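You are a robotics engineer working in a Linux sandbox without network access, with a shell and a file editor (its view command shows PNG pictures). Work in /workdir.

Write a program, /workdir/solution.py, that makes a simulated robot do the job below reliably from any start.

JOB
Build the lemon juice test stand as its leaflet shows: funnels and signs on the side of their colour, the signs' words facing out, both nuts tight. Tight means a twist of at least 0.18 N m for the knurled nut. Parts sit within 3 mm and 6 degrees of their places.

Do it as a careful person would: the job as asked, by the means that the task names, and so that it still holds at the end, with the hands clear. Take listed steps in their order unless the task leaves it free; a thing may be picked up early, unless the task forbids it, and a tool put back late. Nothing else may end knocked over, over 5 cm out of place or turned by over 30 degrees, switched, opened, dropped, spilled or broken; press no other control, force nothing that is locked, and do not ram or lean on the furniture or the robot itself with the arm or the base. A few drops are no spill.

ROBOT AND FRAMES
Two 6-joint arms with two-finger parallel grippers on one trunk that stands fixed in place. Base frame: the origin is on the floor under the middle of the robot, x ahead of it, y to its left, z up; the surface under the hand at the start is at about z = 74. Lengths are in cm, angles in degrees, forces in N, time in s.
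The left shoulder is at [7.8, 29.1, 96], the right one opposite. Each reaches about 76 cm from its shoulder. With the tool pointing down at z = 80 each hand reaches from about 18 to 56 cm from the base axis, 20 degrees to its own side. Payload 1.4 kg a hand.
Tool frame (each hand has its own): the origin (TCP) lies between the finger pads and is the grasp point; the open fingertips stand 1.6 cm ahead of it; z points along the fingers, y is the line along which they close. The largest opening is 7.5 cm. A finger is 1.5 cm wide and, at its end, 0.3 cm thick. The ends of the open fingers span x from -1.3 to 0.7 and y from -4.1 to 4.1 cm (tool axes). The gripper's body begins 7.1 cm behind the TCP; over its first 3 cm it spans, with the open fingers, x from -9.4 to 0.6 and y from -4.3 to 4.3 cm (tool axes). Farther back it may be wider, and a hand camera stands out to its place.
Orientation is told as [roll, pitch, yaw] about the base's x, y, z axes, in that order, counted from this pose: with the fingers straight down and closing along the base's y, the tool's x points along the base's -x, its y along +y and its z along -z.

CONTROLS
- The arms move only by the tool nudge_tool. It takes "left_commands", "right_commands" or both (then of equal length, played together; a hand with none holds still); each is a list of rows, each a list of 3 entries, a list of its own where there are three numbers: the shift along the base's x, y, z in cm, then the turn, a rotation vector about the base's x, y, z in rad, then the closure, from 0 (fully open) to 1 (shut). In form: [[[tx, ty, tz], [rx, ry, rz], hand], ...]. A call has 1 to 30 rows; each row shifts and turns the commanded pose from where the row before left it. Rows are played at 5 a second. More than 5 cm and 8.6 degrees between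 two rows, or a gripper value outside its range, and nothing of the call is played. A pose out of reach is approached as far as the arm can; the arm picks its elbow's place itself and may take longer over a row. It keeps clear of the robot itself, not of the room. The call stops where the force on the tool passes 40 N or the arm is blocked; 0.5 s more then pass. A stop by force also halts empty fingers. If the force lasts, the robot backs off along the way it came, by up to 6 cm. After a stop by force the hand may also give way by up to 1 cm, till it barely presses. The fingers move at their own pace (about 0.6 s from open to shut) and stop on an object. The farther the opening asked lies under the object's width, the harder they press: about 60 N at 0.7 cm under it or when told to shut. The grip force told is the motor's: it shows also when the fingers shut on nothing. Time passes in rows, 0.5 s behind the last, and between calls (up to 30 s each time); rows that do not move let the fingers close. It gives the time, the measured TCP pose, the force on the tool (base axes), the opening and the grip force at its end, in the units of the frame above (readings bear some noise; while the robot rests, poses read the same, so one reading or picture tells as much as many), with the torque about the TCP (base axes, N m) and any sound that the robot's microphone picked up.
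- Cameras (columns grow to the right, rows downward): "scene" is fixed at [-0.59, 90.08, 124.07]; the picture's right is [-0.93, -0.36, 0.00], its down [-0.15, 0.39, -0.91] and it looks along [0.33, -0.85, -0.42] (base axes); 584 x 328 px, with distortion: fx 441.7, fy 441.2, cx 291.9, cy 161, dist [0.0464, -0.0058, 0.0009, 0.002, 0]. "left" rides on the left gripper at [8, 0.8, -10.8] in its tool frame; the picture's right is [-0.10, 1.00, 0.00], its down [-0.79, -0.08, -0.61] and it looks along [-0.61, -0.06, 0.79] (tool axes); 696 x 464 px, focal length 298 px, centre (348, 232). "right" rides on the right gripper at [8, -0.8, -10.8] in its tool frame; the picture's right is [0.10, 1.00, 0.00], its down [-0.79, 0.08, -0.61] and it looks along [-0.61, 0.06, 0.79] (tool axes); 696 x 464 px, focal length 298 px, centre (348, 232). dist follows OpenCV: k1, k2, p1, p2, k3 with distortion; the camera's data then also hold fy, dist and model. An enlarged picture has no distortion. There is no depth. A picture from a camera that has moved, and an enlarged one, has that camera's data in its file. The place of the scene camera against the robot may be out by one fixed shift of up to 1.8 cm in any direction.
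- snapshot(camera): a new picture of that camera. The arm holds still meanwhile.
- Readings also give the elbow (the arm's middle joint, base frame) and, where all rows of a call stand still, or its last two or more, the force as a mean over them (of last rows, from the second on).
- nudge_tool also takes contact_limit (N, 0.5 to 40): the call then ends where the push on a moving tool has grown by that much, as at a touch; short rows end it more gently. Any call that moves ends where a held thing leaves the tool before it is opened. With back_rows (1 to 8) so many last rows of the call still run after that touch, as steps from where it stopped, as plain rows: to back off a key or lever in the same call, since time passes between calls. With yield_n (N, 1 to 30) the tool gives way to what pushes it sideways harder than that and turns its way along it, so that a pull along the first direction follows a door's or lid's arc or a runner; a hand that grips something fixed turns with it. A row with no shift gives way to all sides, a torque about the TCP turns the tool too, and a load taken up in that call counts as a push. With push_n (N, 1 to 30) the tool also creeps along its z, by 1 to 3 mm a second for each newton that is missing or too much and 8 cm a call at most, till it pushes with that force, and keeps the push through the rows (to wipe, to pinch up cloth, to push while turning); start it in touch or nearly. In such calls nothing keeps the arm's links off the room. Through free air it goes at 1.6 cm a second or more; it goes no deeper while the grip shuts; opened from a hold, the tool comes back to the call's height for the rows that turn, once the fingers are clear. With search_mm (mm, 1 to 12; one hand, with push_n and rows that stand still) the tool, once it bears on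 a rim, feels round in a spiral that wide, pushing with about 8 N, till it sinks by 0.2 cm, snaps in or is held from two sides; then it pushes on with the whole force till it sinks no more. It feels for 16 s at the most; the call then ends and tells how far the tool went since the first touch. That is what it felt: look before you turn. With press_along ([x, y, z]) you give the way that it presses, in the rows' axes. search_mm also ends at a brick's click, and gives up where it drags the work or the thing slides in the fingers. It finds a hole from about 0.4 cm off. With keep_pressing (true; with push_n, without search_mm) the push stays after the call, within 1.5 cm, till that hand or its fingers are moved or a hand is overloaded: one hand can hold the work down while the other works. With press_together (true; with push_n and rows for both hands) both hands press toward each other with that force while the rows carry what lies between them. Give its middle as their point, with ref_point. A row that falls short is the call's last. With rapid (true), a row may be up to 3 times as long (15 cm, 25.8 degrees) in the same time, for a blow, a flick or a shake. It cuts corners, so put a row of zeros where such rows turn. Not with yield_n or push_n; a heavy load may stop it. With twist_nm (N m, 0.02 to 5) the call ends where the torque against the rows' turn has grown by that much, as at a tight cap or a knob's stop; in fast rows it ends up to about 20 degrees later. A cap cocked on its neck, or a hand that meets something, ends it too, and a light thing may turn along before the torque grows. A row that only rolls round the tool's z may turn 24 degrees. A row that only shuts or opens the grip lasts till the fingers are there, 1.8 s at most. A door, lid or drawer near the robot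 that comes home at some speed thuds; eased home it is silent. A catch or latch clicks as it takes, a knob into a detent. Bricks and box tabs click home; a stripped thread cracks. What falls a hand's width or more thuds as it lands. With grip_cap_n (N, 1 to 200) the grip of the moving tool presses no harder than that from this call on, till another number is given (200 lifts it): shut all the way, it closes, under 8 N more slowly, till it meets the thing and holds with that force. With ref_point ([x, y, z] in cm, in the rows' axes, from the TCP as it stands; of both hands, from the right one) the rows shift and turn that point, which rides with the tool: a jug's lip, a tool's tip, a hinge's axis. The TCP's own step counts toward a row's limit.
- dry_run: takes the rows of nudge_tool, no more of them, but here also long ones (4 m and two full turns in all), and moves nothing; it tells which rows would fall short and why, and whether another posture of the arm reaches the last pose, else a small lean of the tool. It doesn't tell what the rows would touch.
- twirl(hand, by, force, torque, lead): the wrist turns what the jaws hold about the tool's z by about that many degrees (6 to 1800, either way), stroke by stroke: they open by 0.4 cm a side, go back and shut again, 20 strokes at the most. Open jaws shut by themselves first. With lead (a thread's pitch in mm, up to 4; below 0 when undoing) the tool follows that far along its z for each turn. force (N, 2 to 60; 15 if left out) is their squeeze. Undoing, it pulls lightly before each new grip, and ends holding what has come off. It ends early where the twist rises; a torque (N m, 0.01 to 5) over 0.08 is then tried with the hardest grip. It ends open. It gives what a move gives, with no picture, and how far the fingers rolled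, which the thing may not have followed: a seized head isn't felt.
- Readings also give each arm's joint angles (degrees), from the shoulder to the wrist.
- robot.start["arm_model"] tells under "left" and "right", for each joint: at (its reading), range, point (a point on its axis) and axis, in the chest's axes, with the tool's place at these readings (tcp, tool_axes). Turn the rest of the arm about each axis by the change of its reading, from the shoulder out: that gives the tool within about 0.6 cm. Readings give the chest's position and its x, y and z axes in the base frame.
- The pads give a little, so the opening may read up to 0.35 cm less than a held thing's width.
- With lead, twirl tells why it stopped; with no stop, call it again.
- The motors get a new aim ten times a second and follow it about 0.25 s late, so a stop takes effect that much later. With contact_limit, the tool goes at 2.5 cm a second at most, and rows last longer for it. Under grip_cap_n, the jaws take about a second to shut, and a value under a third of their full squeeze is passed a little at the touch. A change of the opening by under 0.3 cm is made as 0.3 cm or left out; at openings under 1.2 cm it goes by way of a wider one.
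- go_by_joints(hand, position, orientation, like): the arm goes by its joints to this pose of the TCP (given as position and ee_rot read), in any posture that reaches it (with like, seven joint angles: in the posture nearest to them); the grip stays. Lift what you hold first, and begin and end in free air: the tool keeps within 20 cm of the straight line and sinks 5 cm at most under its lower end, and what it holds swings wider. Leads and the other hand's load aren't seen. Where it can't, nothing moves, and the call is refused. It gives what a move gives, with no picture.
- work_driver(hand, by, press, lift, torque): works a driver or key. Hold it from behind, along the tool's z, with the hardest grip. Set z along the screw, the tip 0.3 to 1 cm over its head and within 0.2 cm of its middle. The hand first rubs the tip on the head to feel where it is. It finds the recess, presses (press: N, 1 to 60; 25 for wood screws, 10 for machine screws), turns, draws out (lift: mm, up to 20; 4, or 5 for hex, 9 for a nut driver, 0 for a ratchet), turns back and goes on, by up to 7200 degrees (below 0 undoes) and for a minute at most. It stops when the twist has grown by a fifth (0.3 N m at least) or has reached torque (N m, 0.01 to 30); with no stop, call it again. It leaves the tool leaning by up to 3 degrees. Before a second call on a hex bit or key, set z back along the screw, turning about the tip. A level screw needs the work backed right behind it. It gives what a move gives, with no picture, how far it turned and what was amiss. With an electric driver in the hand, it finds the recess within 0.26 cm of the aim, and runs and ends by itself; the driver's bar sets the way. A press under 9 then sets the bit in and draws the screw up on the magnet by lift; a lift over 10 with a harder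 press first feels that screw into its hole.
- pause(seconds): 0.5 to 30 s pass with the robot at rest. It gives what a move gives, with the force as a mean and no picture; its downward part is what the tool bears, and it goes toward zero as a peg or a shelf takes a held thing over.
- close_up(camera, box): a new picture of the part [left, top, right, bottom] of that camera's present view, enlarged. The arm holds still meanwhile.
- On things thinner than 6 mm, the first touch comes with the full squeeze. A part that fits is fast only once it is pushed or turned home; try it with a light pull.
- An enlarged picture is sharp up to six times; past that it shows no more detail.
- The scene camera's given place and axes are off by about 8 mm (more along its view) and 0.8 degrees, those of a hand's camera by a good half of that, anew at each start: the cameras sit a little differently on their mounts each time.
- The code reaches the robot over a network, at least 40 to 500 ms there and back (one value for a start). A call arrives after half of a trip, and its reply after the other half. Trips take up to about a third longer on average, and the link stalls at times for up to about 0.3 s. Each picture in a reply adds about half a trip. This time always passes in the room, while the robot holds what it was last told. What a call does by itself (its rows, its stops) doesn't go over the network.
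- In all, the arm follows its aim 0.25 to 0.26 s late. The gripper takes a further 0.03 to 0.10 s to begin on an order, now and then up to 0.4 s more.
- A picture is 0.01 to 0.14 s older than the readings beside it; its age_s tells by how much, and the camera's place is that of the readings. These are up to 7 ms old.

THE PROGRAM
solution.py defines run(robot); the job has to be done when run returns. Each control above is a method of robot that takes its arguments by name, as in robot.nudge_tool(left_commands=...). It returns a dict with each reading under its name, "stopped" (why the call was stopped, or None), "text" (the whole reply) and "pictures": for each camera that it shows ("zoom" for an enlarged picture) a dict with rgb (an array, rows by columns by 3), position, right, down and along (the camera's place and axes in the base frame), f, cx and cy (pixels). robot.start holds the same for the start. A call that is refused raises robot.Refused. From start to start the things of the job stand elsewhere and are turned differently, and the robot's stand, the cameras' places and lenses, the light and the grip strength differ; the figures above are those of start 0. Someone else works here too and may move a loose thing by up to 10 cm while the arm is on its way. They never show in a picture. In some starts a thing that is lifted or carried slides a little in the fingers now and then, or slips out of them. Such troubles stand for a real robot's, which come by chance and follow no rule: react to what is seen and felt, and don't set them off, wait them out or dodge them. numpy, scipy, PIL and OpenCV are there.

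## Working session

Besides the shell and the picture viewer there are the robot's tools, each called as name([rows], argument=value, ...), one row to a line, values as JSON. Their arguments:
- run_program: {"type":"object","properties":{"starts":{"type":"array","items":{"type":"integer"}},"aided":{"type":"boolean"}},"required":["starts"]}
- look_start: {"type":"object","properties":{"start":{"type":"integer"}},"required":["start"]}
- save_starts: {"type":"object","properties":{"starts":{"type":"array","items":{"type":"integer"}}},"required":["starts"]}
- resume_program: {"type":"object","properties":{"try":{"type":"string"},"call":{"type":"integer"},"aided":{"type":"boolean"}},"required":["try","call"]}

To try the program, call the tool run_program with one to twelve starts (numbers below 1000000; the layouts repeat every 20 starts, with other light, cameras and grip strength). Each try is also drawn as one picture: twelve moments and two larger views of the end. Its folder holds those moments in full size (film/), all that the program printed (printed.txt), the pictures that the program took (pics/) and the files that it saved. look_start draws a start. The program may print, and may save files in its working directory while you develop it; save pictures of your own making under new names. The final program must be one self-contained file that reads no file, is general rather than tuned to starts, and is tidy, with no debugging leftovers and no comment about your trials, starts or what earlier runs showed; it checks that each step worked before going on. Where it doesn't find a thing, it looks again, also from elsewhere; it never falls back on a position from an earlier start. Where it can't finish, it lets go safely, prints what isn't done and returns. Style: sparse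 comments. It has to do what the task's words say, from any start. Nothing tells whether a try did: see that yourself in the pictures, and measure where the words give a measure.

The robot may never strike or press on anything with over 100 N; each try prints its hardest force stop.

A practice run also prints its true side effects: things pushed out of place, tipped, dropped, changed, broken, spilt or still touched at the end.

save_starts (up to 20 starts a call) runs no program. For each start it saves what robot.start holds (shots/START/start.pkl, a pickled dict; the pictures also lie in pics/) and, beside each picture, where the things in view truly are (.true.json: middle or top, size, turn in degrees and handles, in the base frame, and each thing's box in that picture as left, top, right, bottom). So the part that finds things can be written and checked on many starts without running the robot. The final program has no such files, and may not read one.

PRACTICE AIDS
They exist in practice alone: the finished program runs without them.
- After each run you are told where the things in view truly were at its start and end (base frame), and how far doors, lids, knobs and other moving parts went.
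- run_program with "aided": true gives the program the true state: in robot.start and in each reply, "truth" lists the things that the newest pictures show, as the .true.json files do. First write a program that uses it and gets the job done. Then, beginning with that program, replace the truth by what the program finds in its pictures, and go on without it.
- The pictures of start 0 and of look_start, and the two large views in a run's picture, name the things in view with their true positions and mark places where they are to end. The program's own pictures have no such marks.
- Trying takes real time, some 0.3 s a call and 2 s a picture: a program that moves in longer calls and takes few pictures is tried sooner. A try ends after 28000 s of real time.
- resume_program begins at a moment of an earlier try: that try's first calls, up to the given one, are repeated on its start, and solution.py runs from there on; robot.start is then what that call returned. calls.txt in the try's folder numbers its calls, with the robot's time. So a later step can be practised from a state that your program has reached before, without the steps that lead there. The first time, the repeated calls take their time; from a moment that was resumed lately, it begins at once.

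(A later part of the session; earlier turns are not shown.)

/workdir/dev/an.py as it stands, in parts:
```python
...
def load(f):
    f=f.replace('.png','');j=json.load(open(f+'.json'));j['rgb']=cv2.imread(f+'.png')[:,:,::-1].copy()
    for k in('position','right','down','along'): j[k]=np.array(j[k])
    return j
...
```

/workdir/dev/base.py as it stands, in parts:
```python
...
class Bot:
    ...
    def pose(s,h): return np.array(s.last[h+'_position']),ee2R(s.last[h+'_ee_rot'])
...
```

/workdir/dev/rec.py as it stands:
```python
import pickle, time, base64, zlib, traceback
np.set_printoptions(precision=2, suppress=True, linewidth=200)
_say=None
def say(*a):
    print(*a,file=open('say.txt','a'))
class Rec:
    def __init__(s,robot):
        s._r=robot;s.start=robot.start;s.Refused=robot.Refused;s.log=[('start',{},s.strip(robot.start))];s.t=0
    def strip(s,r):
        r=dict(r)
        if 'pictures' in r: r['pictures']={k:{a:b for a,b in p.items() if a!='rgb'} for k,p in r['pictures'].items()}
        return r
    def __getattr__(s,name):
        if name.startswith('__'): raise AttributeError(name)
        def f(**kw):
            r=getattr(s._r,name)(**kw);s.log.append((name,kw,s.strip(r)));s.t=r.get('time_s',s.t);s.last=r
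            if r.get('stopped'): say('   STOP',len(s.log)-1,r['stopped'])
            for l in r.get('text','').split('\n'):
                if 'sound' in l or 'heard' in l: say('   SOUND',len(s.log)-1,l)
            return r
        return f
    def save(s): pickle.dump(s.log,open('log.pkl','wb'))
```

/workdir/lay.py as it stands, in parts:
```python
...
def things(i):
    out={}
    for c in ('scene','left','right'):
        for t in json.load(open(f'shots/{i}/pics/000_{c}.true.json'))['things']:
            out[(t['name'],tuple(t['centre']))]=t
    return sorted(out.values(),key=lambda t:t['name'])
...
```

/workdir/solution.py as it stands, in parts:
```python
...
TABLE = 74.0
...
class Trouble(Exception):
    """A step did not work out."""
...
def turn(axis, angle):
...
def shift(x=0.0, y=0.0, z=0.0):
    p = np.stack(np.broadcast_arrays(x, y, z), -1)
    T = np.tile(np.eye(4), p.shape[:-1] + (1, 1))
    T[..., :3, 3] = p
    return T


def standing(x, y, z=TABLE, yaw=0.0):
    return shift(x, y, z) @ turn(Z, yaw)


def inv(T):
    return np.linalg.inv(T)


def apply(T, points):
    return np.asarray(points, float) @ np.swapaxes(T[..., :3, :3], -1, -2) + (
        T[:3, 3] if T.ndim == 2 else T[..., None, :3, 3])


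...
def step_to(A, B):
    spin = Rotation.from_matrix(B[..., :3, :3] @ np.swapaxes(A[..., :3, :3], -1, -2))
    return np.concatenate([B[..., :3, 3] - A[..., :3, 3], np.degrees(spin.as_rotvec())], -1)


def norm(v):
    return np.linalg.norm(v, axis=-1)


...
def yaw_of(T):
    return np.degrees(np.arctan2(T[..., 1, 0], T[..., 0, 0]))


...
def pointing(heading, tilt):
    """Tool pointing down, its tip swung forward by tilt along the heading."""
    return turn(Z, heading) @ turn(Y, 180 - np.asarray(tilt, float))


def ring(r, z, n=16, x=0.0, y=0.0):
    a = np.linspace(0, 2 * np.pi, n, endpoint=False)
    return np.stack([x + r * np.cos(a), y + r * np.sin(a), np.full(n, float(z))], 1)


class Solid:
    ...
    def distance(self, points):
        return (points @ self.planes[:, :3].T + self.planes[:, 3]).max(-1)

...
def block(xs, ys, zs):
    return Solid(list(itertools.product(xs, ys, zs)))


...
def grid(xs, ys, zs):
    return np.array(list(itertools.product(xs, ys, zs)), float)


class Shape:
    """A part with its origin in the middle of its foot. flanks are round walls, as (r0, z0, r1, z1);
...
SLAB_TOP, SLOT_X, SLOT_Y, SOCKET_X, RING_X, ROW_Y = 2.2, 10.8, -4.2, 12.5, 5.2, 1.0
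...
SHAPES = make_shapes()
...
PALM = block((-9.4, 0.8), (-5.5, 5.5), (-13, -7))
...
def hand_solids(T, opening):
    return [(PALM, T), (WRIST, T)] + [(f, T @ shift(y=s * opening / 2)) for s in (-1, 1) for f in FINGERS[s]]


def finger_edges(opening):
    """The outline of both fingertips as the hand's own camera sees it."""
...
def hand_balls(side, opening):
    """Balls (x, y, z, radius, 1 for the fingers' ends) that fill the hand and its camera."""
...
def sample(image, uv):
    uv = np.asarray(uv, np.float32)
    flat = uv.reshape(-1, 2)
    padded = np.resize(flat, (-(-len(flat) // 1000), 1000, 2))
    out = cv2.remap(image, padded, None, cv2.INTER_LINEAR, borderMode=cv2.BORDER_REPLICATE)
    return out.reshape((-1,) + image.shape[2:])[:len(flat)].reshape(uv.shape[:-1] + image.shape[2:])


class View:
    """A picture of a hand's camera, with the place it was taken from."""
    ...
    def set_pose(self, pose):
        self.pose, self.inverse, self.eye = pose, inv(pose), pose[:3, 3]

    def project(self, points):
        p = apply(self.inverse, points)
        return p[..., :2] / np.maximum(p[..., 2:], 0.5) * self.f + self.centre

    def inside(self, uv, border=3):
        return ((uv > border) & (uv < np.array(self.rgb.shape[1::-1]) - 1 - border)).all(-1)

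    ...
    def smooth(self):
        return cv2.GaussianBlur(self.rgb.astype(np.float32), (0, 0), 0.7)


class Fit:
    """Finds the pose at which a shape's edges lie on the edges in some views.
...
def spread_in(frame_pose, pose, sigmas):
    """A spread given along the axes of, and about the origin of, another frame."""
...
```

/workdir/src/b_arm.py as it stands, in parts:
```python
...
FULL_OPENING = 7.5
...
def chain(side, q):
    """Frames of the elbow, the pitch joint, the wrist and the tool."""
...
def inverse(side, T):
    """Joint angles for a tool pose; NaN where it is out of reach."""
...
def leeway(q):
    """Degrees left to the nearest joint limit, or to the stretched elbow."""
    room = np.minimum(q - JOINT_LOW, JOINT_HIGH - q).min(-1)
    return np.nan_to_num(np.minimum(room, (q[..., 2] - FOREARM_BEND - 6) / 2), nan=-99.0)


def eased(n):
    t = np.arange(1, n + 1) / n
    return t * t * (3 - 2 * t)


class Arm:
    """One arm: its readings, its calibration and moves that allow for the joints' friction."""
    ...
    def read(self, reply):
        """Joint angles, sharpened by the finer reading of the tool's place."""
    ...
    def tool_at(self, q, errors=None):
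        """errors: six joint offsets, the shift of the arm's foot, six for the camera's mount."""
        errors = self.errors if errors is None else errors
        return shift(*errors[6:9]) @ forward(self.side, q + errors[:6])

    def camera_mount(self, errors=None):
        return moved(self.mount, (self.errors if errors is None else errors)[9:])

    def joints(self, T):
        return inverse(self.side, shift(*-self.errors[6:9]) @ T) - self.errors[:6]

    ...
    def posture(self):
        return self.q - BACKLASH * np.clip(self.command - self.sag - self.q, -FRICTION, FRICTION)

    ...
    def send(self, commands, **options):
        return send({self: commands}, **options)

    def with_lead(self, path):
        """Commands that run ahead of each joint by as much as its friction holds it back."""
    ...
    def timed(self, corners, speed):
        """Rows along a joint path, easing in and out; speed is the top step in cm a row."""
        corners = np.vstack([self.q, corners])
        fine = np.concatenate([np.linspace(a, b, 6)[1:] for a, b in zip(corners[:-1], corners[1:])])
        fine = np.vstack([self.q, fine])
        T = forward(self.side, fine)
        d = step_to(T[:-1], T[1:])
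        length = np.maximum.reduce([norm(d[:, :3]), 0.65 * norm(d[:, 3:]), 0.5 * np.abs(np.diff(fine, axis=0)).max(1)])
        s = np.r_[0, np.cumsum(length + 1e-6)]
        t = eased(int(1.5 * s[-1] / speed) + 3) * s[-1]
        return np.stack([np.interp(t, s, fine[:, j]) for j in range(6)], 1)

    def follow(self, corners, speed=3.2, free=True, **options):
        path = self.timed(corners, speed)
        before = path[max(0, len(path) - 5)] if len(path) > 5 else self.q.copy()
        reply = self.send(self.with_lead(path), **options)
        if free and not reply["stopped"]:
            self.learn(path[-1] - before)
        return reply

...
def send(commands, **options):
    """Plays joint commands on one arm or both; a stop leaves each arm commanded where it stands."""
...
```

View /workdir/v/a.png

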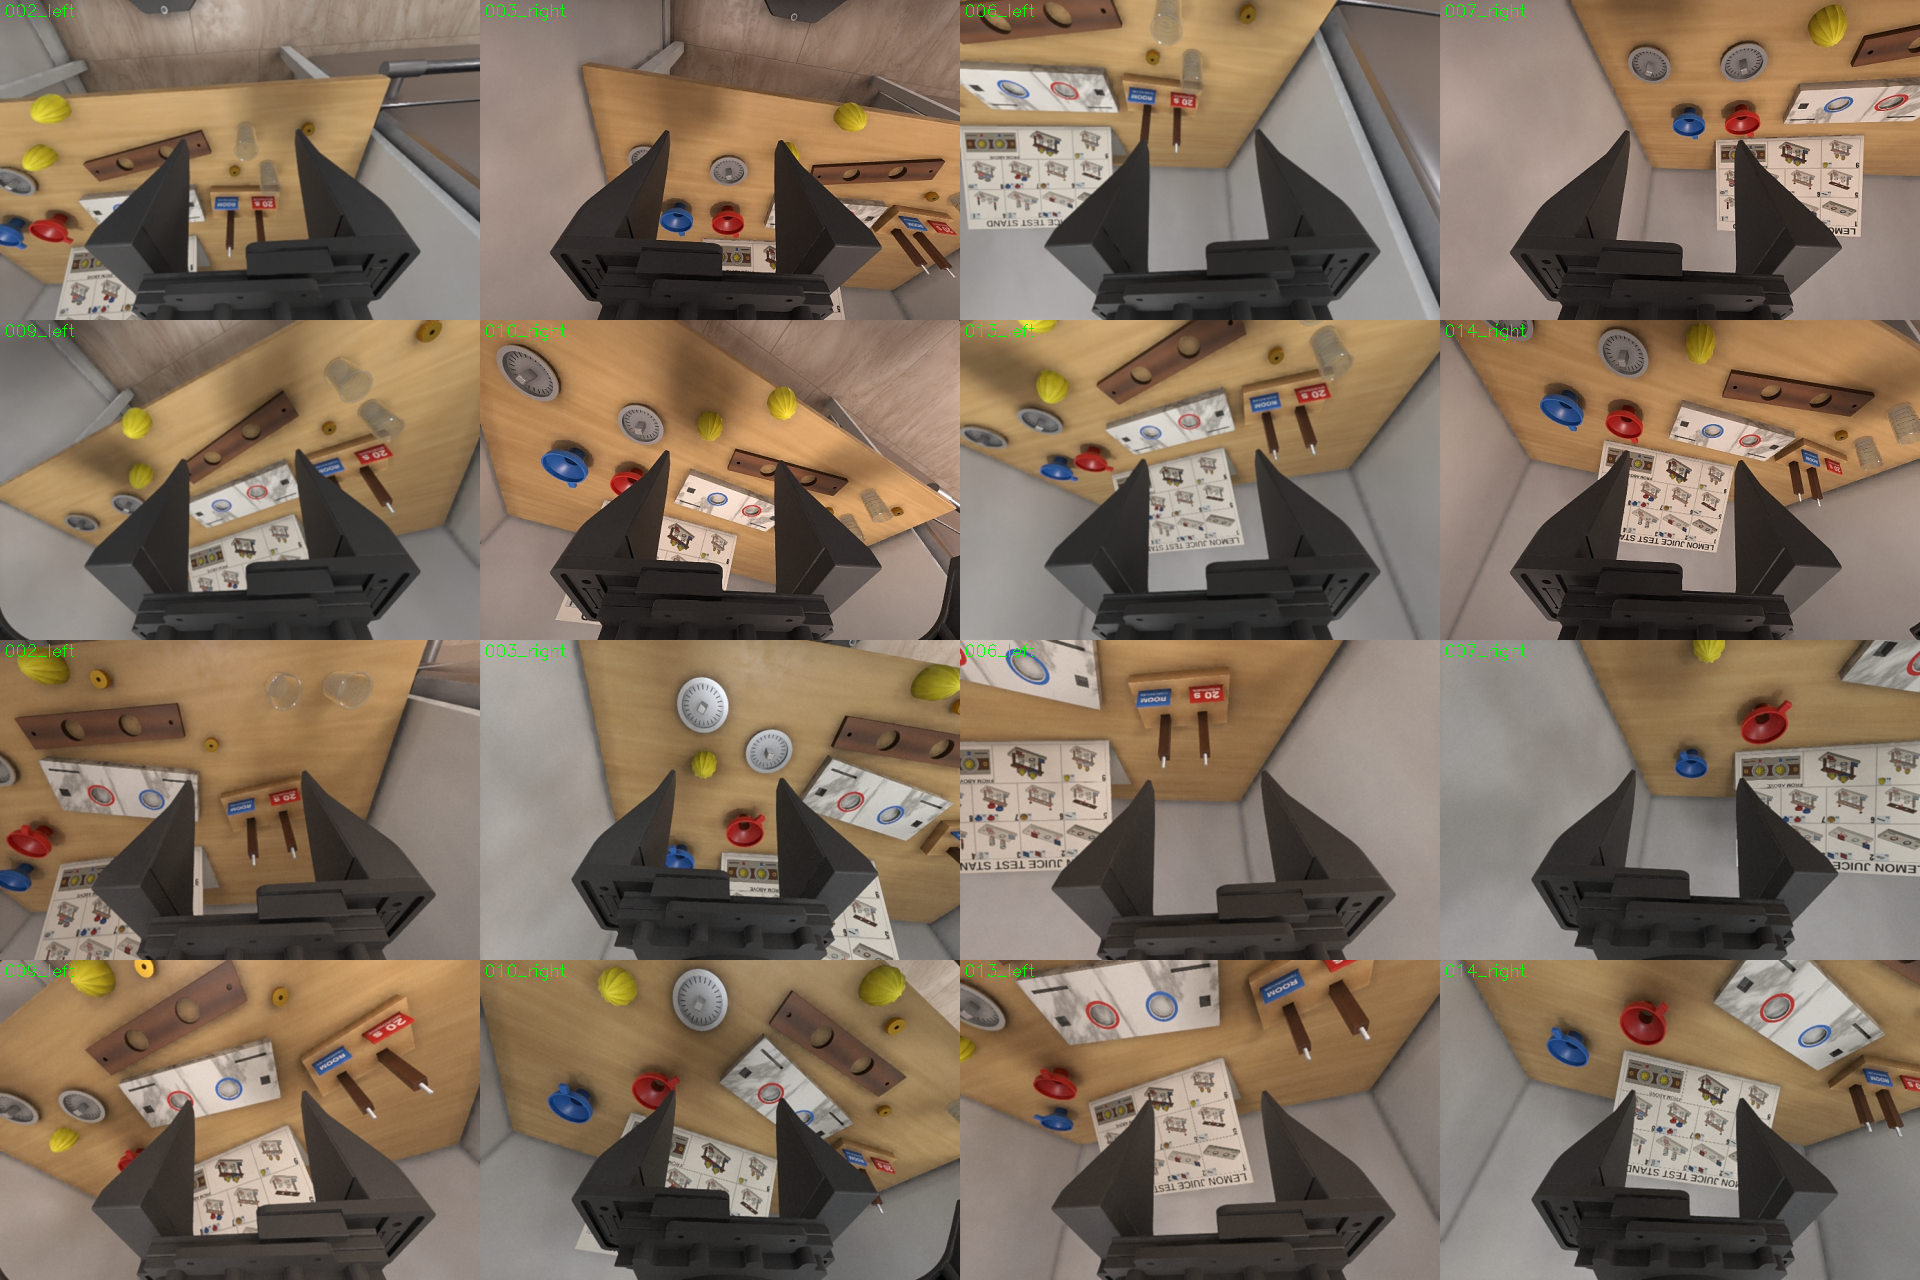

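```bash
cd /workdir && python3 - <<'EOF'
s=open('src/b_arm.py').read()
s=s.replace("""        t = eased(int(1.5 * s[-1] / speed) + 3) * s[-1]
""","""        count = int(1.5 * s[-1] / speed) + 3
        calls = -(-count // 30)
        t = np.concatenate([(k + eased(count if calls == 1 else 30)) / calls for k in range(calls)]) * s[-1]
""")
open('src/b_arm.py','w').write(s)
EOF
cat > src/e_room.py <<'EOF'
# ---------------------------------------------------------------- keeping clear of things

PLATFORM = block((-30, 14.5), (-42, 42), (60, 91))
TIP_ALLOWANCE = 0.8
TRAVEL_GAP = 2.5


class Room:
    """What is known to stand where, and ways for an arm through it."""

    def __init__(self, robot):
        self.robot = robot
        self.arms = [Arm(robot, "left"), Arm(robot, "right")]
        self.parts = []
        self.fixtures = [(block((18, 100), (-70, 70), (60, 89)), np.eye(4))]

    def other(self, arm):
        return self.arms[arm is self.arms[0]]

    def solids(self, without=()):
        held = [arm.load[0] for arm in self.arms if arm.load]
        return [s for p in self.parts if p not in without and p not in held for s in p.solids()]

    @staticmethod
    def balls(arm, q, opening, load=None):
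        elbow, pitch, wrist, tool = (shift(*arm.errors[6:9]) @ T for T in chain(arm.side, q + arm.errors[:6]))
        hand = hand_balls(arm.side, opening)
        t = np.linspace(0, 1, 5)[:, None]
        links = elbow[:, None, :3, 3] * (1 - t) + pitch[:, None, :3, 3] * t
        centres = [apply(tool, hand[:, :3]), links, wrist[:, None, :3, 3]]
        radii = [hand[:, 3] - TIP_ALLOWANCE * hand[:, 4], np.full(6, 4.2)]
        if load:
            part, held = load
            centres.append(apply(tool @ held, part.shape.skin))
            radii.append(np.zeros(len(part.shape.skin)))
        return np.concatenate(centres, 1), np.concatenate(radii)

    def clearance(self, arm, q, opening, load=None, without=(), extra=(), partner=False):
        """For each posture the least gap to anything, counted up to 4 cm."""
        centres, radii = self.balls(arm, np.atleast_2d(q), opening, load)
        gap = np.minimum(centres[..., 2] - TABLE - radii, 4)
        radii = np.broadcast_to(radii, gap.shape)
        for solid, T in self.solids(without) + self.fixtures + [(PLATFORM, np.eye(4))] + list(extra):
            near = norm(centres - apply(T, solid.middle)) < solid.radius + radii + 4
            if near.any():
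                gap[near] = np.minimum(gap[near], solid.distance(apply(inv(T), centres[near])) - radii[near])
        gap = gap.min(1)
        if partner:
            mate = self.other(arm)
            there, sizes = self.balls(mate, mate.q[None], mate.opening, mate.load)
            apart = norm(centres[:, ::3, None] - there[0, ::2]) - radii[:, ::3, None] - sizes[::2]
            gap = np.minimum(gap, apart.min((1, 2)) - 3)
        return gap

    def lifted(self, arm, q, height):
        """The posture about so much higher, drawn back as far as reach demands."""
        T = arm.tool_at(q)
        back = np.radians(q[0])
        ways = arm.joints(shift(*-np.outer([np.cos(back), np.sin(back)], np.arange(0, 20, 2)), height) @ T)
        good = leeway(ways) > 1
        return ways[good.argmax()] if good.any() else None

    def route(self, arm, goal):
        def gaps(q):
            return self.clearance(arm, q, arm.opening, arm.load, partner=True)

        def detours():
            heights = (3, 6, 10, 15, 21)
            ups = [[[]] + [[q] for q in (self.lifted(arm, end, h) for h in heights) if q is not None]
                   for end in (arm.q, goal)]
            plain = [(a, b) for a in ups[0] for b in ups[1]]
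            yield sorted((a + b for a, b in plain), key=length)
            rng = np.random.default_rng(1)
            places = shift(*rng.uniform([24, -10, 94], [46, 42, 112], (400, 3)).T * [[1], [arm.side], [1]])
            vias = arm.joints(places @ pointing(rng.uniform(-60, 60, 400), rng.uniform(0, 45, 400)))
            vias = vias[leeway(vias) > 2]
            vias = vias[gaps(vias) > TRAVEL_GAP]
            picks = [plain[i] for i in rng.integers(len(plain), size=len(vias))]
            yield sorted((a + [via] + b for via, (a, b) in zip(vias, picks)), key=length)

        def length(vias):
            return np.abs(np.diff([arm.q, *vias, goal], axis=0)).max(1).sum()

        ends = gaps(np.array([arm.q, goal]))
        for group in detours():
            for vias in group:
                corners = np.array([arm.q, *vias, goal])
                q = np.vstack([np.linspace(a, b, int(np.abs(b - a).max() / 2) + 2) for a, b in zip(corners, corners[1:])])
                s = np.r_[0, np.cumsum(norm(np.diff(arm.tool_at(q)[:, :3, 3], axis=0)))]
                need = np.minimum(np.minimum(ends[0] + 0.2 * s, ends[1] + 0.2 * (s[-1] - s)), TRAVEL_GAP) - 0.3
                if (gaps(q[::4]) > need[::4]).all() and (gaps(q) > need).all():
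                    return corners[1:]
        raise Trouble("no free way for the arm")

    def travel(self, arm, goal):
        if np.abs(goal - arm.q).max() > 0.5:
            reply = arm.follow(self.route(arm, goal), 2.4 if arm.load else 3.0)
            if reply["stopped"]:
                raise Trouble(reply["stopped"])

    def park(self, arm):
        goal = arm.joints(shift(27, 37 * arm.side, 105) @ pointing(0, 5))
        if np.abs(goal - arm.q).max() > 4:
            self.travel(arm, goal)

    def look(self, arm, points=None):
        """A picture; with points, an enlarged one of the region they span."""
        hands = [s for a in self.arms for s in hand_solids(a.tool, a.width)]
        box = None
        if points is not None:
            seen = apply(inv(arm.tool @ arm.camera_mount()), points)
            uv = seen[:, :2] / np.maximum(seen[:, 2:], 1) * 298 + [348, 232]
            half = np.clip((np.ptp(uv, axis=0) / [1.5, 1]).max() / 2 + 12, 42, 232) * np.array([1.5, 1])
            middle = np.clip((uv.min(0) + uv.max(0)) / 2, half, [696, 464] - half)
            if half[1] < 200:
                box = [int(round(v)) for v in (*(middle - half), *(middle + half))]
        if box is None:
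            return View(self.robot.snapshot(camera=arm.name)["pictures"][arm.name], arm, hands)
        return View(self.robot.close_up(camera=arm.name, box=box)["pictures"]["zoom"], arm, hands)

    def viewpoints(self, arm, point, distances, count=1500, seed=0):
        """Free postures whose camera has the point in the clear upper part of its picture."""
        rng = np.random.default_rng(seed)
        bearing = np.degrees(np.arctan2(point[1] - 30 * arm.side, point[0] - 6))
        R = pointing(bearing + rng.uniform(-75, 75, count), rng.uniform(-8, 48, count))
        R = R @ turn(X, rng.uniform(-25, 25, count))
        ray = turn(Y, rng.uniform(-14, 14, count)) @ turn(X, rng.uniform(17, 25, count))
        seen = (R @ arm.camera_mount() @ ray @ shift(z=rng.uniform(*distances, count)))[:, :3, 3]
        q = arm.joints(shift(*(point - seen).T) @ R)
        q = q[leeway(q) > 3]
        return q[self.clearance(arm, q, arm.opening, arm.load) > TRAVEL_GAP] if len(q) else q


EOF
cat > src/f_calib.py <<'EOF'
# ---------------------------------------------------------------- calibration on the slab

ERROR_SIZES = np.array([2.0] * 6 + [0.7] * 3 + [0.4] * 3 + [0.5] * 3)


def from_above(view, image, z, xs, ys):
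    """The image as it lies on the level z, rows along x, and where that is in plain view."""
    points = np.stack(np.broadcast_arrays(xs[:, None], ys[None, :], z), -1)
    uv = view.project(points)
    return sample(image, uv), view.inside(uv) & (apply(view.inverse, points)[..., 2] > 5)


def chroma(rgb):
    log = np.log(rgb.astype(np.float32) + 8)
    return np.stack([log[..., 0] - log[..., 1], log[..., 2] - log[..., 1], log[..., 1]], -1)


def slab_in(view):
    """The slab as one view shows it, found by its red and its blue ring."""
    cell = 0.3
    xs, ys = np.arange(22, 85, cell), np.arange(-35, 40, cell)
    tint, seen = from_above(view, chroma(view.smooth()), TABLE + SLAB_TOP, xs, ys)
    r = cell * np.hypot(*np.mgrid[-14:15, -14:15])
    band, around = np.abs(r - 2.4) < 0.4, (r < 1.4) | ((r > 3.3) & (r < 4))
    kernel = (band / band.sum() - around / around.sum()).astype(np.float32)
    peaks = []
    for strength in (tint[..., 0], tint[..., 1] - tint[..., 0]):
        score = cv2.filter2D(strength, -1, kernel) * ndimage.binary_erosion(seen, iterations=8)
        i, j = np.nonzero((score == ndimage.maximum_filter(score, 13)) & (score > 0.08))
        peaks.append([(score[a, b], np.array([xs[a], ys[b]])) for a, b in zip(i, j)])
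    pairs = [(min(s, t), red, blue) for (s, red), (t, blue) in itertools.product(*peaks)
             if abs(norm(red - blue) - 2 * RING_X) < 1.6]
    for _, red, blue in sorted(pairs, key=lambda pair: -pair[0])[:3]:
        yaw = np.degrees(np.arctan2(*(red - blue)[::-1]))
        guess = standing(*(red + blue) / 2, TABLE, yaw) @ shift(y=-ROW_Y)
        sight = guess[:3, 3] - view.eye
        spread = np.diag([0.25, 0.25, 0.25, 2.5, 2.5, 1.5])
        spread[:3, 2] = sight * 0.05
        fit = Fit(SHAPES["slab"], guess, spread, [view])
        if fit.match > 0.55 and fit.count > 170:
            return fit
    return None


def fingers_in(views):
    """The tool's pose in its camera, from the fingertips in the mean of several pictures."""
    first = views[0]
    arm = first.arm
    picture = dict(rgb=np.mean([v.rgb for v in views], 0), f=first.f, cx=first.centre[0] + 0.5, cy=first.centre[1] + 0.5)
    view = View(picture, arm, [])
    view.set_pose(arm.mount)
    shape = Shape([PALM], [finger_edges(FULL_OPENING)], None)
    fit = Fit(shape, np.eye(4), spread_in(arm.mount, np.eye(4), ERROR_SIZES[9:]), [view])
    return inv(arm.mount) @ fit.pose if fit.match > 0.5 else None


def calibrate(arms, sightings, fingers):
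    """Sets the arms' errors so that all sightings agree on one level slab, and returns its pose."""
    def slab_by(view, seen, errors):
        return view.arm.tool_at(view.posture, errors) @ view.arm.camera_mount(errors) @ seen

    def residuals(x):
        errors = dict(zip(arms, x[3:].reshape(2, 15)))
        slab = standing(x[0], x[1], TABLE, x[2])
        found = np.array([slab_by(view, seen, errors[view.arm]) for view, seen in sightings])
        out = [(step_to(slab, found) / [0.08, 0.08, 0.08, 0.3, 0.3, 0.15]).ravel()]
        for arm in arms:
            out.append(errors[arm] / ERROR_SIZES)
            if fingers.get(arm) is not None:
                tips = shift(z=1.0)
                out.append(step_to(tips, arm.camera_mount(errors[arm]) @ fingers[arm] @ tips) / [0.03, 0.03, 0.03, 0.6, 0.6, 0.3])
        return np.concatenate(out)

    first = slab_by(*sightings[0], sightings[0][0].arm.errors)
    x = np.r_[first[:2, 3], yaw_of(first), arms[0].errors, arms[1].errors]
    x = least_squares(residuals, least_squares(residuals, x).x, loss="soft_l1", f_scale=2).x
    for arm, errors in zip(arms, x[3:].reshape(2, 15)):
        arm.errors = errors
    return standing(x[0], x[1], TABLE, x[2])


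def telling_postures(room, arm, slab, count):
    """Views of the slab that tell most about the arm's errors, in a short order."""
    q = room.viewpoints(arm, apply(slab, [0, 0, SLAB_TOP]), (30, 52), 3000)
    cameras = arm.tool_at(q) @ arm.camera_mount()
    ends = apply(inv(cameras) @ slab, grid((-14.8, 14.8), (-6, 6), [SLAB_TOP]))
    uv = ends[..., :2] / ends[..., 2:]
    good = (np.abs(uv) < [1.05, 0.7]).all((1, 2)) & (uv[..., 1].max(1) < -0.05) & (uv[..., 1].min(1) > -0.68)
    good &= cameras[:, 2, 3] - TABLE > 0.55 * norm(cameras[:, :3, 3] - slab[:3, 3])
    q, seen = q[good], inv(cameras[good]) @ slab
    if not len(q):
        return []
    slopes = [step_to(slab, arm.tool_at(q, e) @ arm.camera_mount(e) @ seen) for e in arm.errors + np.diag(ERROR_SIZES) / 10]
    J = np.stack(slopes, -1) * 10 / np.array([0.08, 0.08, 0.08, 0.3, 0.3, 0.15])[:, None]
    gains, known, chosen = np.swapaxes(J, 1, 2) @ J, np.eye(15), []
    for _ in range(count):
        best = np.linalg.slogdet(known + gains)[1].argmax()
        known = known + gains[best]
        chosen.append(q[best])
    return sorted(chosen, key=lambda posture: posture[5])


EOF
cat > dev/t3.py <<'EOF'
def run(robot):
    r=Rec(robot);views=[]
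    try:
        room=Room(r);arms=room.arms
        for x,y,z,t in((25,27,107,0),(33,25,109,25)):
            send({a:a.with_lead(a.timed([a.joints(shift(x,y*a.side,z)@pointing(0,t))],3)) for a in arms})
            views+=[room.look(a) for a in arms]
        S=[]
        for v in views:
            f=slab_in(v)
            if f: S.append((v,v.inverse@f.pose));say(v.arm.name,f.match,f.count,f.pose[:3,3],yaw_of(f.pose))
        slab=calibrate(arms,S,{});say(slab[:3,3],yaw_of(slab))
        room.fixtures.append((block((slab[0,3]+4,120),(-70,70),(60,108)),np.eye(4)))
        for a in arms:
            room.park(room.other(a))
            for q in telling_postures(room,a,slab,7):
                room.travel(a,q);v=room.look(a);views.append(v);f=slab_in(v)
                if f: S.append((v,v.inverse@f.pose));say(a.name,q,round(f.match,2),f.count,f.pose[:3,3],yaw_of(f.pose))
                else: say(a.name,q,'none')
        F={a:fingers_in([v for v in views if v.arm is a]) for a in arms}
        slab=calibrate(arms,S,F);say(slab[:3,3],yaw_of(slab))
        for a in arms: say(a.errors,F[a] is not None)
        room.park(arms[1]);X0=slab[0,3]
        for dx,y,z,hd,t in((-24,18,100,0,0),(-24,40,100,0,0),(-14,38,102,0,14)):
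            send({a:a.with_lead(a.timed([a.joints(shift(min(max(X0+dx,25),42),y*a.side,z)@pointing(hd*a.side,t))],3)) for a in arms})
            views+=[room.look(a) for a in arms]
    finally:
        r.save();pickle.dump([dict(rgb=v.rgb,f=v.f,cx=v.centre[0]+.5,cy=v.centre[1]+.5,arm=v.arm.name,posture=v.posture) for v in views],open('views.pkl','wb'))
EOF
cat src/[a-f]_*.py dev/rec.py dev/t3.py > solution.py; cat > /tmp/t2.py <<'EOF'
import sys;sys.path.insert(0,'/workdir')
from solution import *
from lay import things
class R: pass
for i in range(20):
    r=R();r.start=pickle.load(open(f'shots/{i}/start.pkl','rb'));room=Room(r)
    S=[t for t in things(i) if 'slab' in t['name']][0];o=''
    for a in room.arms:
        v=View(r.start['pictures'][a.name],a,hand_solids(a.tool,7.5));t=time.time();f=slab_in(v)
        o+=' %s %.1fs'%((round(f.match,2),f.count,step_to(standing(*S['centre'][:2],74,S['yaw']),f.pose).round(1).tolist()) if f else None,time.time()-t)
    print(i,o)
t=time.time();print(np.array(telling_postures(room,a,standing(63,3,74,90),7)),time.time()-t)
EOF
python3 /tmp/t2.py
```

```text
0  (0.93, 254, [0.4, -1.2, 1.5, -1.8, -2.3, -0.5]) 0.2s None 0.3s
1  (0.95, 253, [-0.8, 1.5, -0.4, 1.2, 3.0, 1.8]) 0.1s (0.86, 250, [-1.4, -0.3, -0.9, 0.7, 2.7, -1.0]) 0.1s
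2  (0.92, 257, [-0.3, 0.7, -0.9, 1.6, -0.9, -1.4]) 0.1s (0.94, 195, [-1.3, 2.4, 0.8, 4.1, 1.3, 1.1]) 0.1s
3  (0.91, 282, [0.6, 0.9, -1.4, 0.3, 2.1, 2.1]) 0.1s (0.97, 181, [-0.3, 2.1, 0.7, 1.0, -1.0, 3.4]) 0.2s
4  None 0.5s None 0.6s
5  (0.7, 259, [0.1, 0.1, 0.5, -0.5, 0.7, 0.7]) 0.1s (0.87, 237, [-1.4, 0.4, -1.2, -1.9, -0.8, 2.0]) 0.1s
6  (0.95, 234, [0.0, 2.3, -1.7, 2.3, 2.1, 1.1]) 0.2s None 0.3s
7  (0.8, 281, [-1.2, -0.8, 1.1, 0.2, -1.9, -2.0]) 0.1s None 0.3s
8  (0.95, 202, [0.0, -1.3, 1.0, 0.0, -2.7, -3.9]) 0.1s None 0.4s
9  None 0.4s None 0.3s
10  None 0.3s None 0.4s
11  (0.79, 223, [1.4, 2.9, -0.7, 3.8, -4.4, -0.3]) 0.1s None 0.4s
12  (0.88, 235, [-2.3, -0.5, -1.5, 1.0, 1.3, -2.4]) 0.2s (0.84, 199, [-0.9, -1.0, 0.6, 0.9, 1.2, -4.6]) 0.2s
13  None 0.3s (0.92, 198, [-0.0, -0.7, 0.3, 1.1, 0.6, -3.4]) 0.1s
14  (0.95, 262, [-0.7, -0.4, 0.6, -2.3, 1.9, 1.3]) 0.1s (0.95, 251, [0.7, 0.4, 0.5, -0.1, -2.1, -0.2]) 0.1s
15  None 0.3s (0.84, 193, [-1.9, 1.1, -2.4, -1.4, 3.0, 4.7]) 0.1s
16  (0.91, 259, [-3.1, -0.0, -1.6, 1.7, 2.1, -3.1]) 0.1s (0.78, 203, [-0.7, 1.4, 0.1, 0.9, 0.5, 0.8]) 0.2s
17  None 0.5s None 0.4s
18  (0.94, 224, [1.1, -0.4, 1.0, -1.3, -1.3, 2.3]) 0.3s None 0.3s
19  (0.87, 247, [-2.2, -2.6, -0.7, -1.6, 2.6, -1.9]) 0.2s None 0.5s
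[[ -2.38  24.56  74.86  56.15 -37.47 -71.06]
 [ -2.38  24.56  74.86  56.15 -37.47 -71.06]
 [ 11.54   0.26 104.34  40.73 -29.29  -9.24]
 [ 31.33  54.46  31.1   66.14   0.33  26.64]
 [ 35.85  36.49  34.3   83.13  -3.21  33.72]
 [ 48.89  48.76  40.37  77.17  37.81  44.51]
 [ 48.66   2.64  99.95  50.78  25.09  69.74]] 0.05219888687133789
```

```bash
cd /workdir && python3 - <<'EOF'
s=open('src/f_calib.py').read()
s=s.replace("(30, 52), 3000)","(30, 56), 6000)").replace("> 0.55 * norm","> 0.5 * norm").replace("""        chosen.append(q[best])
""","""        gains[np.abs(q - q[best]).max(1) < 12] = 0
        chosen.append(q[best])
""")
open('src/f_calib.py','w').write(s)
EOF
cat src/[a-f]_*.py dev/rec.py dev/t3.py > solution.py
```

```text
(no output)
```

run_program(starts=[0,8,13,10])

```text
start 0: the program ran to its end; ended at 138 s after 50 calls; force stops 0; side effects: none; picture: runs/018_start0/film.png
truly, at the start (base frame, cm): marble slab middle [44.0, 4.0, 75.1], turned -101.0 degrees; funnel bridge middle [30.9, 4.5, 74.6], turned -90.0 degrees; square post middle [52.0, 36.6, 81.4], turned -79.0 degrees; test glass middle [27.8, 44.2, 77.8], turned -43.0 degrees; blue sign middle [47.8, 27.7, 77.7], turned -79.0 degrees; blue funnel middle [66.7, -37.2, 76.7], turned -74.0 degrees; pip sieve middle [36.3, -21.1, 75.6], turned 177.0 degrees; reamer cone middle [21.5, 0.7, 76.7], turned 163.0 degrees; square post middle [53.3, 29.5, 81.4], turned -79.0 degrees; test glass middle [27.2, 35.1, 77.8], turned 159.0 degrees; red sign middle [46.1, 36.3, 77.7], turned -79.0 degrees; red funnel middle [53.4, -21.8, 76.7], turned -118.0 degrees; pip sieve middle [30.1, -34.3, 75.6], turned -23.0 degrees; reamer cone middle [40.6, -33.1, 76.7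], turned -130.0 degrees; knurled nut middle [35.6, 23.3, 74.8], turned -103.0 degrees; knurled nut middle [23.8, 7.9, 74.8], turned 1.0 degrees
truly, at the end (base frame, cm): marble slab middle [44.0, 4.0, 75.1], turned -101.0 degrees; funnel bridge middle [30.9, 4.5, 74.6], turned -90.0 degrees; square post middle [52.0, 36.6, 81.4], turned -79.0 degrees; test glass middle [27.8, 44.2, 77.8], turned -43.0 degrees; blue sign middle [47.8, 27.7, 77.7], turned -79.0 degrees; blue funnel middle [66.7, -37.2, 76.7], turned -74.0 degrees; pip sieve middle [36.3, -21.1, 75.6], turned 177.0 degrees; reamer cone middle [21.5, 0.7, 76.7], turned 163.0 degrees; square post middle [53.3, 29.5, 81.4], turned -79.0 degrees; test glass middle [27.2, 35.1, 77.8], turned 159.0 degrees; red sign middle [46.1, 36.3, 77.7], turned -79.0 degrees; red funnel middle [53.4, -21.8, 76.7], turned -118.0 degrees; pip sieve middle [30.1, -34.3, 75.6], turned -23.0 degrees; reamer cone middle [40.6, -33.1, 76.7], turned -130.0 degrees; knurled nut middle [35.6, 23.3, 74.8], turned -103.0 degrees; knurled nut middle [23.8, 7.9, 74.8], turned 1.0 degrees

start 8: the program ran to its end; ended at 121 s after 49 calls; force stops 0; side effects: none; picture: runs/018_start8/film.png
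truly, at the start (base frame, cm): marble slab middle [52.3, 8.3, 75.1], turned 99.0 degrees; funnel bridge middle [34.4, -13.3, 74.6], turned -86.0 degrees; square post middle [60.2, 44.1, 81.4], turned -71.0 degrees; test glass middle [36.0, 23.8, 77.8], turned -20.0 degrees; blue sign middle [57.4, 34.6, 77.7], turned -71.0 degrees; blue funnel middle [61.4, -30.3, 76.7], turned -100.0 degrees; pip sieve middle [48.9, -15.7, 75.6], turned -67.0 degrees; reamer cone middle [54.3, -40.4, 76.7], turned 140.0 degrees; square post middle [62.6, 37.3, 81.4], turned -71.0 degrees; test glass middle [75.6, 30.8, 77.8], turned 94.0 degrees; red sign middle [54.4, 42.9, 77.7], turned -71.0 degrees; red funnel middle [61.6, -15.5, 76.7], turned -93.0 degrees; pip sieve middle [48.5, -28.7, 75.6], turned -90.0 degrees; reamer cone middle [72.0, -27.0, 76.7], turned -92.0 degrees; knurled nut middle [45.0, 47.9, 74.8], turned -156.0 degrees; knurled nut middle [35.5, 30.9, 74.8], turned 5.0 degrees
truly, at the end (base frame, cm): marble slab middle [52.3, 8.3, 75.1], turned 99.0 degrees; funnel bridge middle [34.4, -13.3, 74.6], turned -86.0 degrees; square post middle [60.2, 44.1, 81.4], turned -71.0 degrees; test glass middle [36.0, 23.8, 77.8], turned -20.0 degrees; blue sign middle [57.4, 34.6, 77.7], turned -71.0 degrees; blue funnel middle [61.4, -30.3, 76.7], turned -100.0 degrees; pip sieve middle [48.9, -15.7, 75.6], turned -67.0 degrees; reamer cone middle [54.3, -40.4, 76.7], turned 140.0 degrees; square post middle [62.6, 37.3, 81.4], turned -71.0 degrees; test glass middle [75.6, 30.8, 77.8], turned 94.0 degrees; red sign middle [54.4, 42.9, 77.7], turned -71.0 degrees; red funnel middle [61.6, -15.5, 76.7], turned -93.0 degrees; pip sieve middle [48.5, -28.7,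 75.6], turned -90.0 degrees; reamer cone middle [72.0, -27.0, 76.7], turned -92.0 degrees; knurled nut middle [45.0, 47.9, 74.8], turned -156.0 degrees; knurled nut middle [35.5, 30.9, 74.8], turned 5.0 degrees

start 13: the program ran to its end; ended at 119 s after 49 calls; force stops 0; side effects: none; picture: runs/018_start13/film.png
truly, at the start (base frame, cm): marble slab middle [63.7, 3.2, 75.1], turned 94.0 degrees; funnel bridge middle [47.8, 8.5, 74.6], turned -77.0 degrees; square post middle [65.9, 32.9, 81.4], turned -93.0 degrees; test glass middle [42.6, 30.5, 77.8], turned 28.0 degrees; blue sign middle [59.7, 25.2, 77.7], turned -93.0 degrees; blue funnel middle [68.9, -35.6, 76.7], turned 107.0 degrees; pip sieve middle [52.6, -24.9, 75.6], turned -69.0 degrees; reamer cone middle [45.6, -13.4, 76.7], turned -91.0 degrees; square post middle [65.5, 25.7, 81.4], turned -93.0 degrees; test glass middle [52.3, 35.1, 77.8], turned -139.0 degrees; red sign middle [60.1, 34.0, 77.7], turned -93.0 degrees; red funnel middle [67.7, -22.1, 76.7], turned 124.0 degrees; pip sieve middle [52.7, -43.4, 75.6], turned 151.0 degrees; reamer cone middle [35.3, -4.6, 76.7], turned -138.0 degrees; knurled nut middle [52.6, 27.6, 74.8], turned -127.0 degrees; knurled nut middle [42.7, 43.1, 74.8], turned -141.0 degrees
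truly, at the end (base frame, cm): marble slab middle [63.7, 3.2, 75.1], turned 94.0 degrees; funnel bridge middle [47.8, 8.5, 74.6], turned -77.0 degrees; square post middle [65.9, 32.9, 81.4], turned -93.0 degrees; test glass middle [42.6, 30.5, 77.8], turned 28.0 degrees; blue sign middle [59.7, 25.2, 77.7], turned -93.0 degrees; blue funnel middle [68.9, -35.6, 76.7], turned 107.0 degrees; pip sieve middle [52.6, -24.9, 75.6], turned -69.0 degrees; reamer cone middle [45.6, -13.4, 76.7], turned -91.0 degrees; square post middle [65.5, 25.7, 81.4], turned -93.0 degrees; test glass middle [52.3, 35.1, 77.8], turned -139.0 degrees; red sign middle [60.1, 34.0, 77.7], turned -93.0 degrees; red funnel middle [67.7, -22.1, 76.7], turned 124.0 degrees; pip sieve middle [52.7, -43.4, 75.6], turned 151.0 degrees; reamer cone middle [35.3, -4.6, 76.7], turned -138.0 degrees; knurled nut middle [52.6, 27.6, 74.8], turned -127.0 degrees; knurled nut middle [42.7, 43.1, 74.8], turned -141.0 degrees

start 10: the program ran to its end; ended at 137 s after 50 calls; force stops 0; side effects: none; picture: runs/018_start10/film.png
truly, at the start (base frame, cm): marble slab middle [55.4, 12.6, 75.1], turned -96.0 degrees; funnel bridge middle [38.5, 13.2, 74.6], turned 94.0 degrees; square post middle [53.4, 42.4, 81.4], turned -93.0 degrees; test glass middle [49.1, 60.0, 77.8], turned 72.0 degrees; blue sign middle [47.1, 34.8, 77.7], turned -93.0 degrees; blue funnel middle [64.6, -23.1, 76.7], turned -64.0 degrees; pip sieve middle [51.2, -21.3, 75.6], turned 90.0 degrees; reamer cone middle [29.6, -13.3, 76.7], turned 4.0 degrees; square post middle [52.9, 35.2, 81.4], turned -93.0 degrees; test glass middle [65.9, 41.0, 77.8], turned 42.0 degrees; red sign middle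 [47.6, 43.6, 77.7], turned -93.0 degrees; red funnel middle [58.6, -9.8, 76.7], turned 106.0 degrees; pip sieve middle [40.3, -31.7, 75.6], turned -96.0 degrees; reamer cone middle [37.7, -19.7, 76.7], turned 82.0 degrees; knurled nut middle [29.2, 27.1, 74.8], turned 174.0 degrees; knurled nut middle [52.5, 50.9, 74.8], turned -13.0 degrees
truly, at the end (base frame, cm): marble slab middle [55.4, 12.6, 75.1], turned -96.0 degrees; funnel bridge middle [38.5, 13.2, 74.6], turned 94.0 degrees; square post middle [53.4, 42.4, 81.4], turned -93.0 degrees; test glass middle [49.1, 60.0, 77.8], turned 72.0 degrees; blue sign middle [47.1, 34.8, 77.7], turned -93.0 degrees; blue funnel middle [64.6, -23.1, 76.7], turned -64.0 degrees; pip sieve middle [51.2, -21.3, 75.6], turned 90.0 degrees; square post middle [52.9, 35.2, 81.4], turned -93.0 degrees; test glass middle [65.9, 41.0, 77.8], turned 42.0 degrees; red sign middle [47.6, 43.6, 77.7], turned -93.0 degrees; red funnel middle [58.6, -9.8, 76.7], turned 106.0 degrees; pip sieve middle [40.3, -31.7, 75.6], turned -96.0 degrees; reamer cone middle [37.7, -19.7, 76.7], turned 82.0 degrees; knurled nut middle [52.5, 50.9, 74.8], turned -13.0 degrees; post holder middle [50.5, 39.0, 75.2], turned -93.0 degrees
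```

```bash
cd /workdir; cat runs/018_start0/say.txt; for s in 8 13 10; do grep -c none runs/018_start$s/say.txt; tail -3 runs/018_start$s/say.txt; done
```

```text
left 0.9207293246354659 281 [45.1   4.07 75.71] -101.17618208225296
right 0.9343468057344351 284 [46.08  5.56 75.49] -102.78290507966508
left 0.9265643723709835 284 [45.18  3.79 75.73] -101.28269861921784
right 0.9373707384341798 280 [45.49  6.28 75.6 ] -101.73408900713262
[43.99  4.13 74.  ] -101.01266492427062
left [-106.78  -32.63  127.66   73.87  -44.4  -102.44] 0.85 284 [42.2   3.32 73.31] -100.56860531669935
left [-82.5   17.59  93.62  81.45 -47.91 -89.24] 0.89 284 [42.33  3.67 72.91] -100.5937556611661
left [-45.29  33.03  50.9   82.54  -4.05 -40.6 ] 0.92 284 [43.84  3.18 73.21] -101.21686433290306
left [-13.24 -44.44 112.52  77.67   7.21 -25.92] 0.9 284 [43.92  3.7  74.24] -101.27522880816488
left [ -5.36   3.66  87.91  79.02  19.   -22.44] 0.92 284 [44.05  4.09 73.75] -100.986866064415
left [ -8.79 -36.18 113.36  77.25  17.6   66.98] 0.88 284 [44.48  3.53 74.73] -101.11215157051669
left [ 29.39 -21.07 124.19  73.12  42.55 103.94] 0.86 284 [44.29  4.95 73.94] -100.75245431703978
right [  0.86   8.85 109.98  51.28 -43.87 -92.4 ] 0.91 284 [43.24  4.29 74.35] -100.91936220346034
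right [-11.19 -25.24 124.27  55.38 -40.68 -76.36] 0.89 284 [43.73  4.16 74.29] -100.75016735496044
right [ 63.34 -22.81 106.1   71.57  10.22  -2.2 ] 0.93 284 [43.18  4.94 74.21] -100.81339638901473
right [ 15.35  12.75  73.44  83.1  -19.97  46.59] 0.95 284 [44.28  4.48 74.39] -100.98934257824855
right [50.04 49.85 40.79 82.89 14.11 72.61] 0.95 284 [44.24  4.36 74.21] -100.93767118661253
right [ 83.13  -4.42 123.58  30.01  37.78  73.71] 0.9 284 [44.    4.8  74.55] -101.38391764291076
right [ 87.24  12.05  93.64  83.27  44.99 100.52] 0.91 284 [44.    4.19 73.95] -101.3003073737628
[43.03  4.   74.  ] -100.57264844273027
[ 0.45 -0.06 -0.13  3.29 -0.07 -0.3   0.17 -0.12 -0.25 -0.3  -0.47  0.58 -0.09 -0.07  0.06] True
[ 0.75  0.11  0.09  1.55  2.23 -1.62 -0.17  0.12  0.13 -0.15 -0.59 -0.31 -0.14  0.52  0.07] True
0
[51.55  8.81 74.  ] 99.26168120115727
[ 0.71  0.04 -0.64  3.84  0.37 -3.5   0.2   0.41 -0.35 -0.12 -0.25  0.13  0.21 -0.09  0.1 ] True
[ 0.99  0.34 -0.23  0.09  0.45 -0.41 -0.2  -0.41  0.27 -0.62  0.07  0.74  0.15 -0.    0.02] True
0
[63.54  3.32 74.  ] 93.62377261763592
[ 0.22  0.31 -0.15  1.21 -0.26 -1.55  0.06  0.11  0.15 -0.31 -0.04  0.5   0.1  -0.37  0.02] True
[ 0.23  0.49 -0.47  0.91  0.52 -2.62 -0.06 -0.11  0.13 -0.22 -0.25  0.43  0.03 -0.31  0.  ] True
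0
[54.25 12.82 74.  ] -95.75842337858212
[ 0.89  0.13 -0.39  3.54  2.16 -0.07 -0.04  0.48 -0.15 -0.24  0.08  0.59  0.31 -0.23 -0.02] True
[-0.64  0.86 -0.68  2.8  -2.36  0.25  0.04 -0.48  0.12 -0.07  0.42  0.71  0.04 -0.1   0.01] True
```

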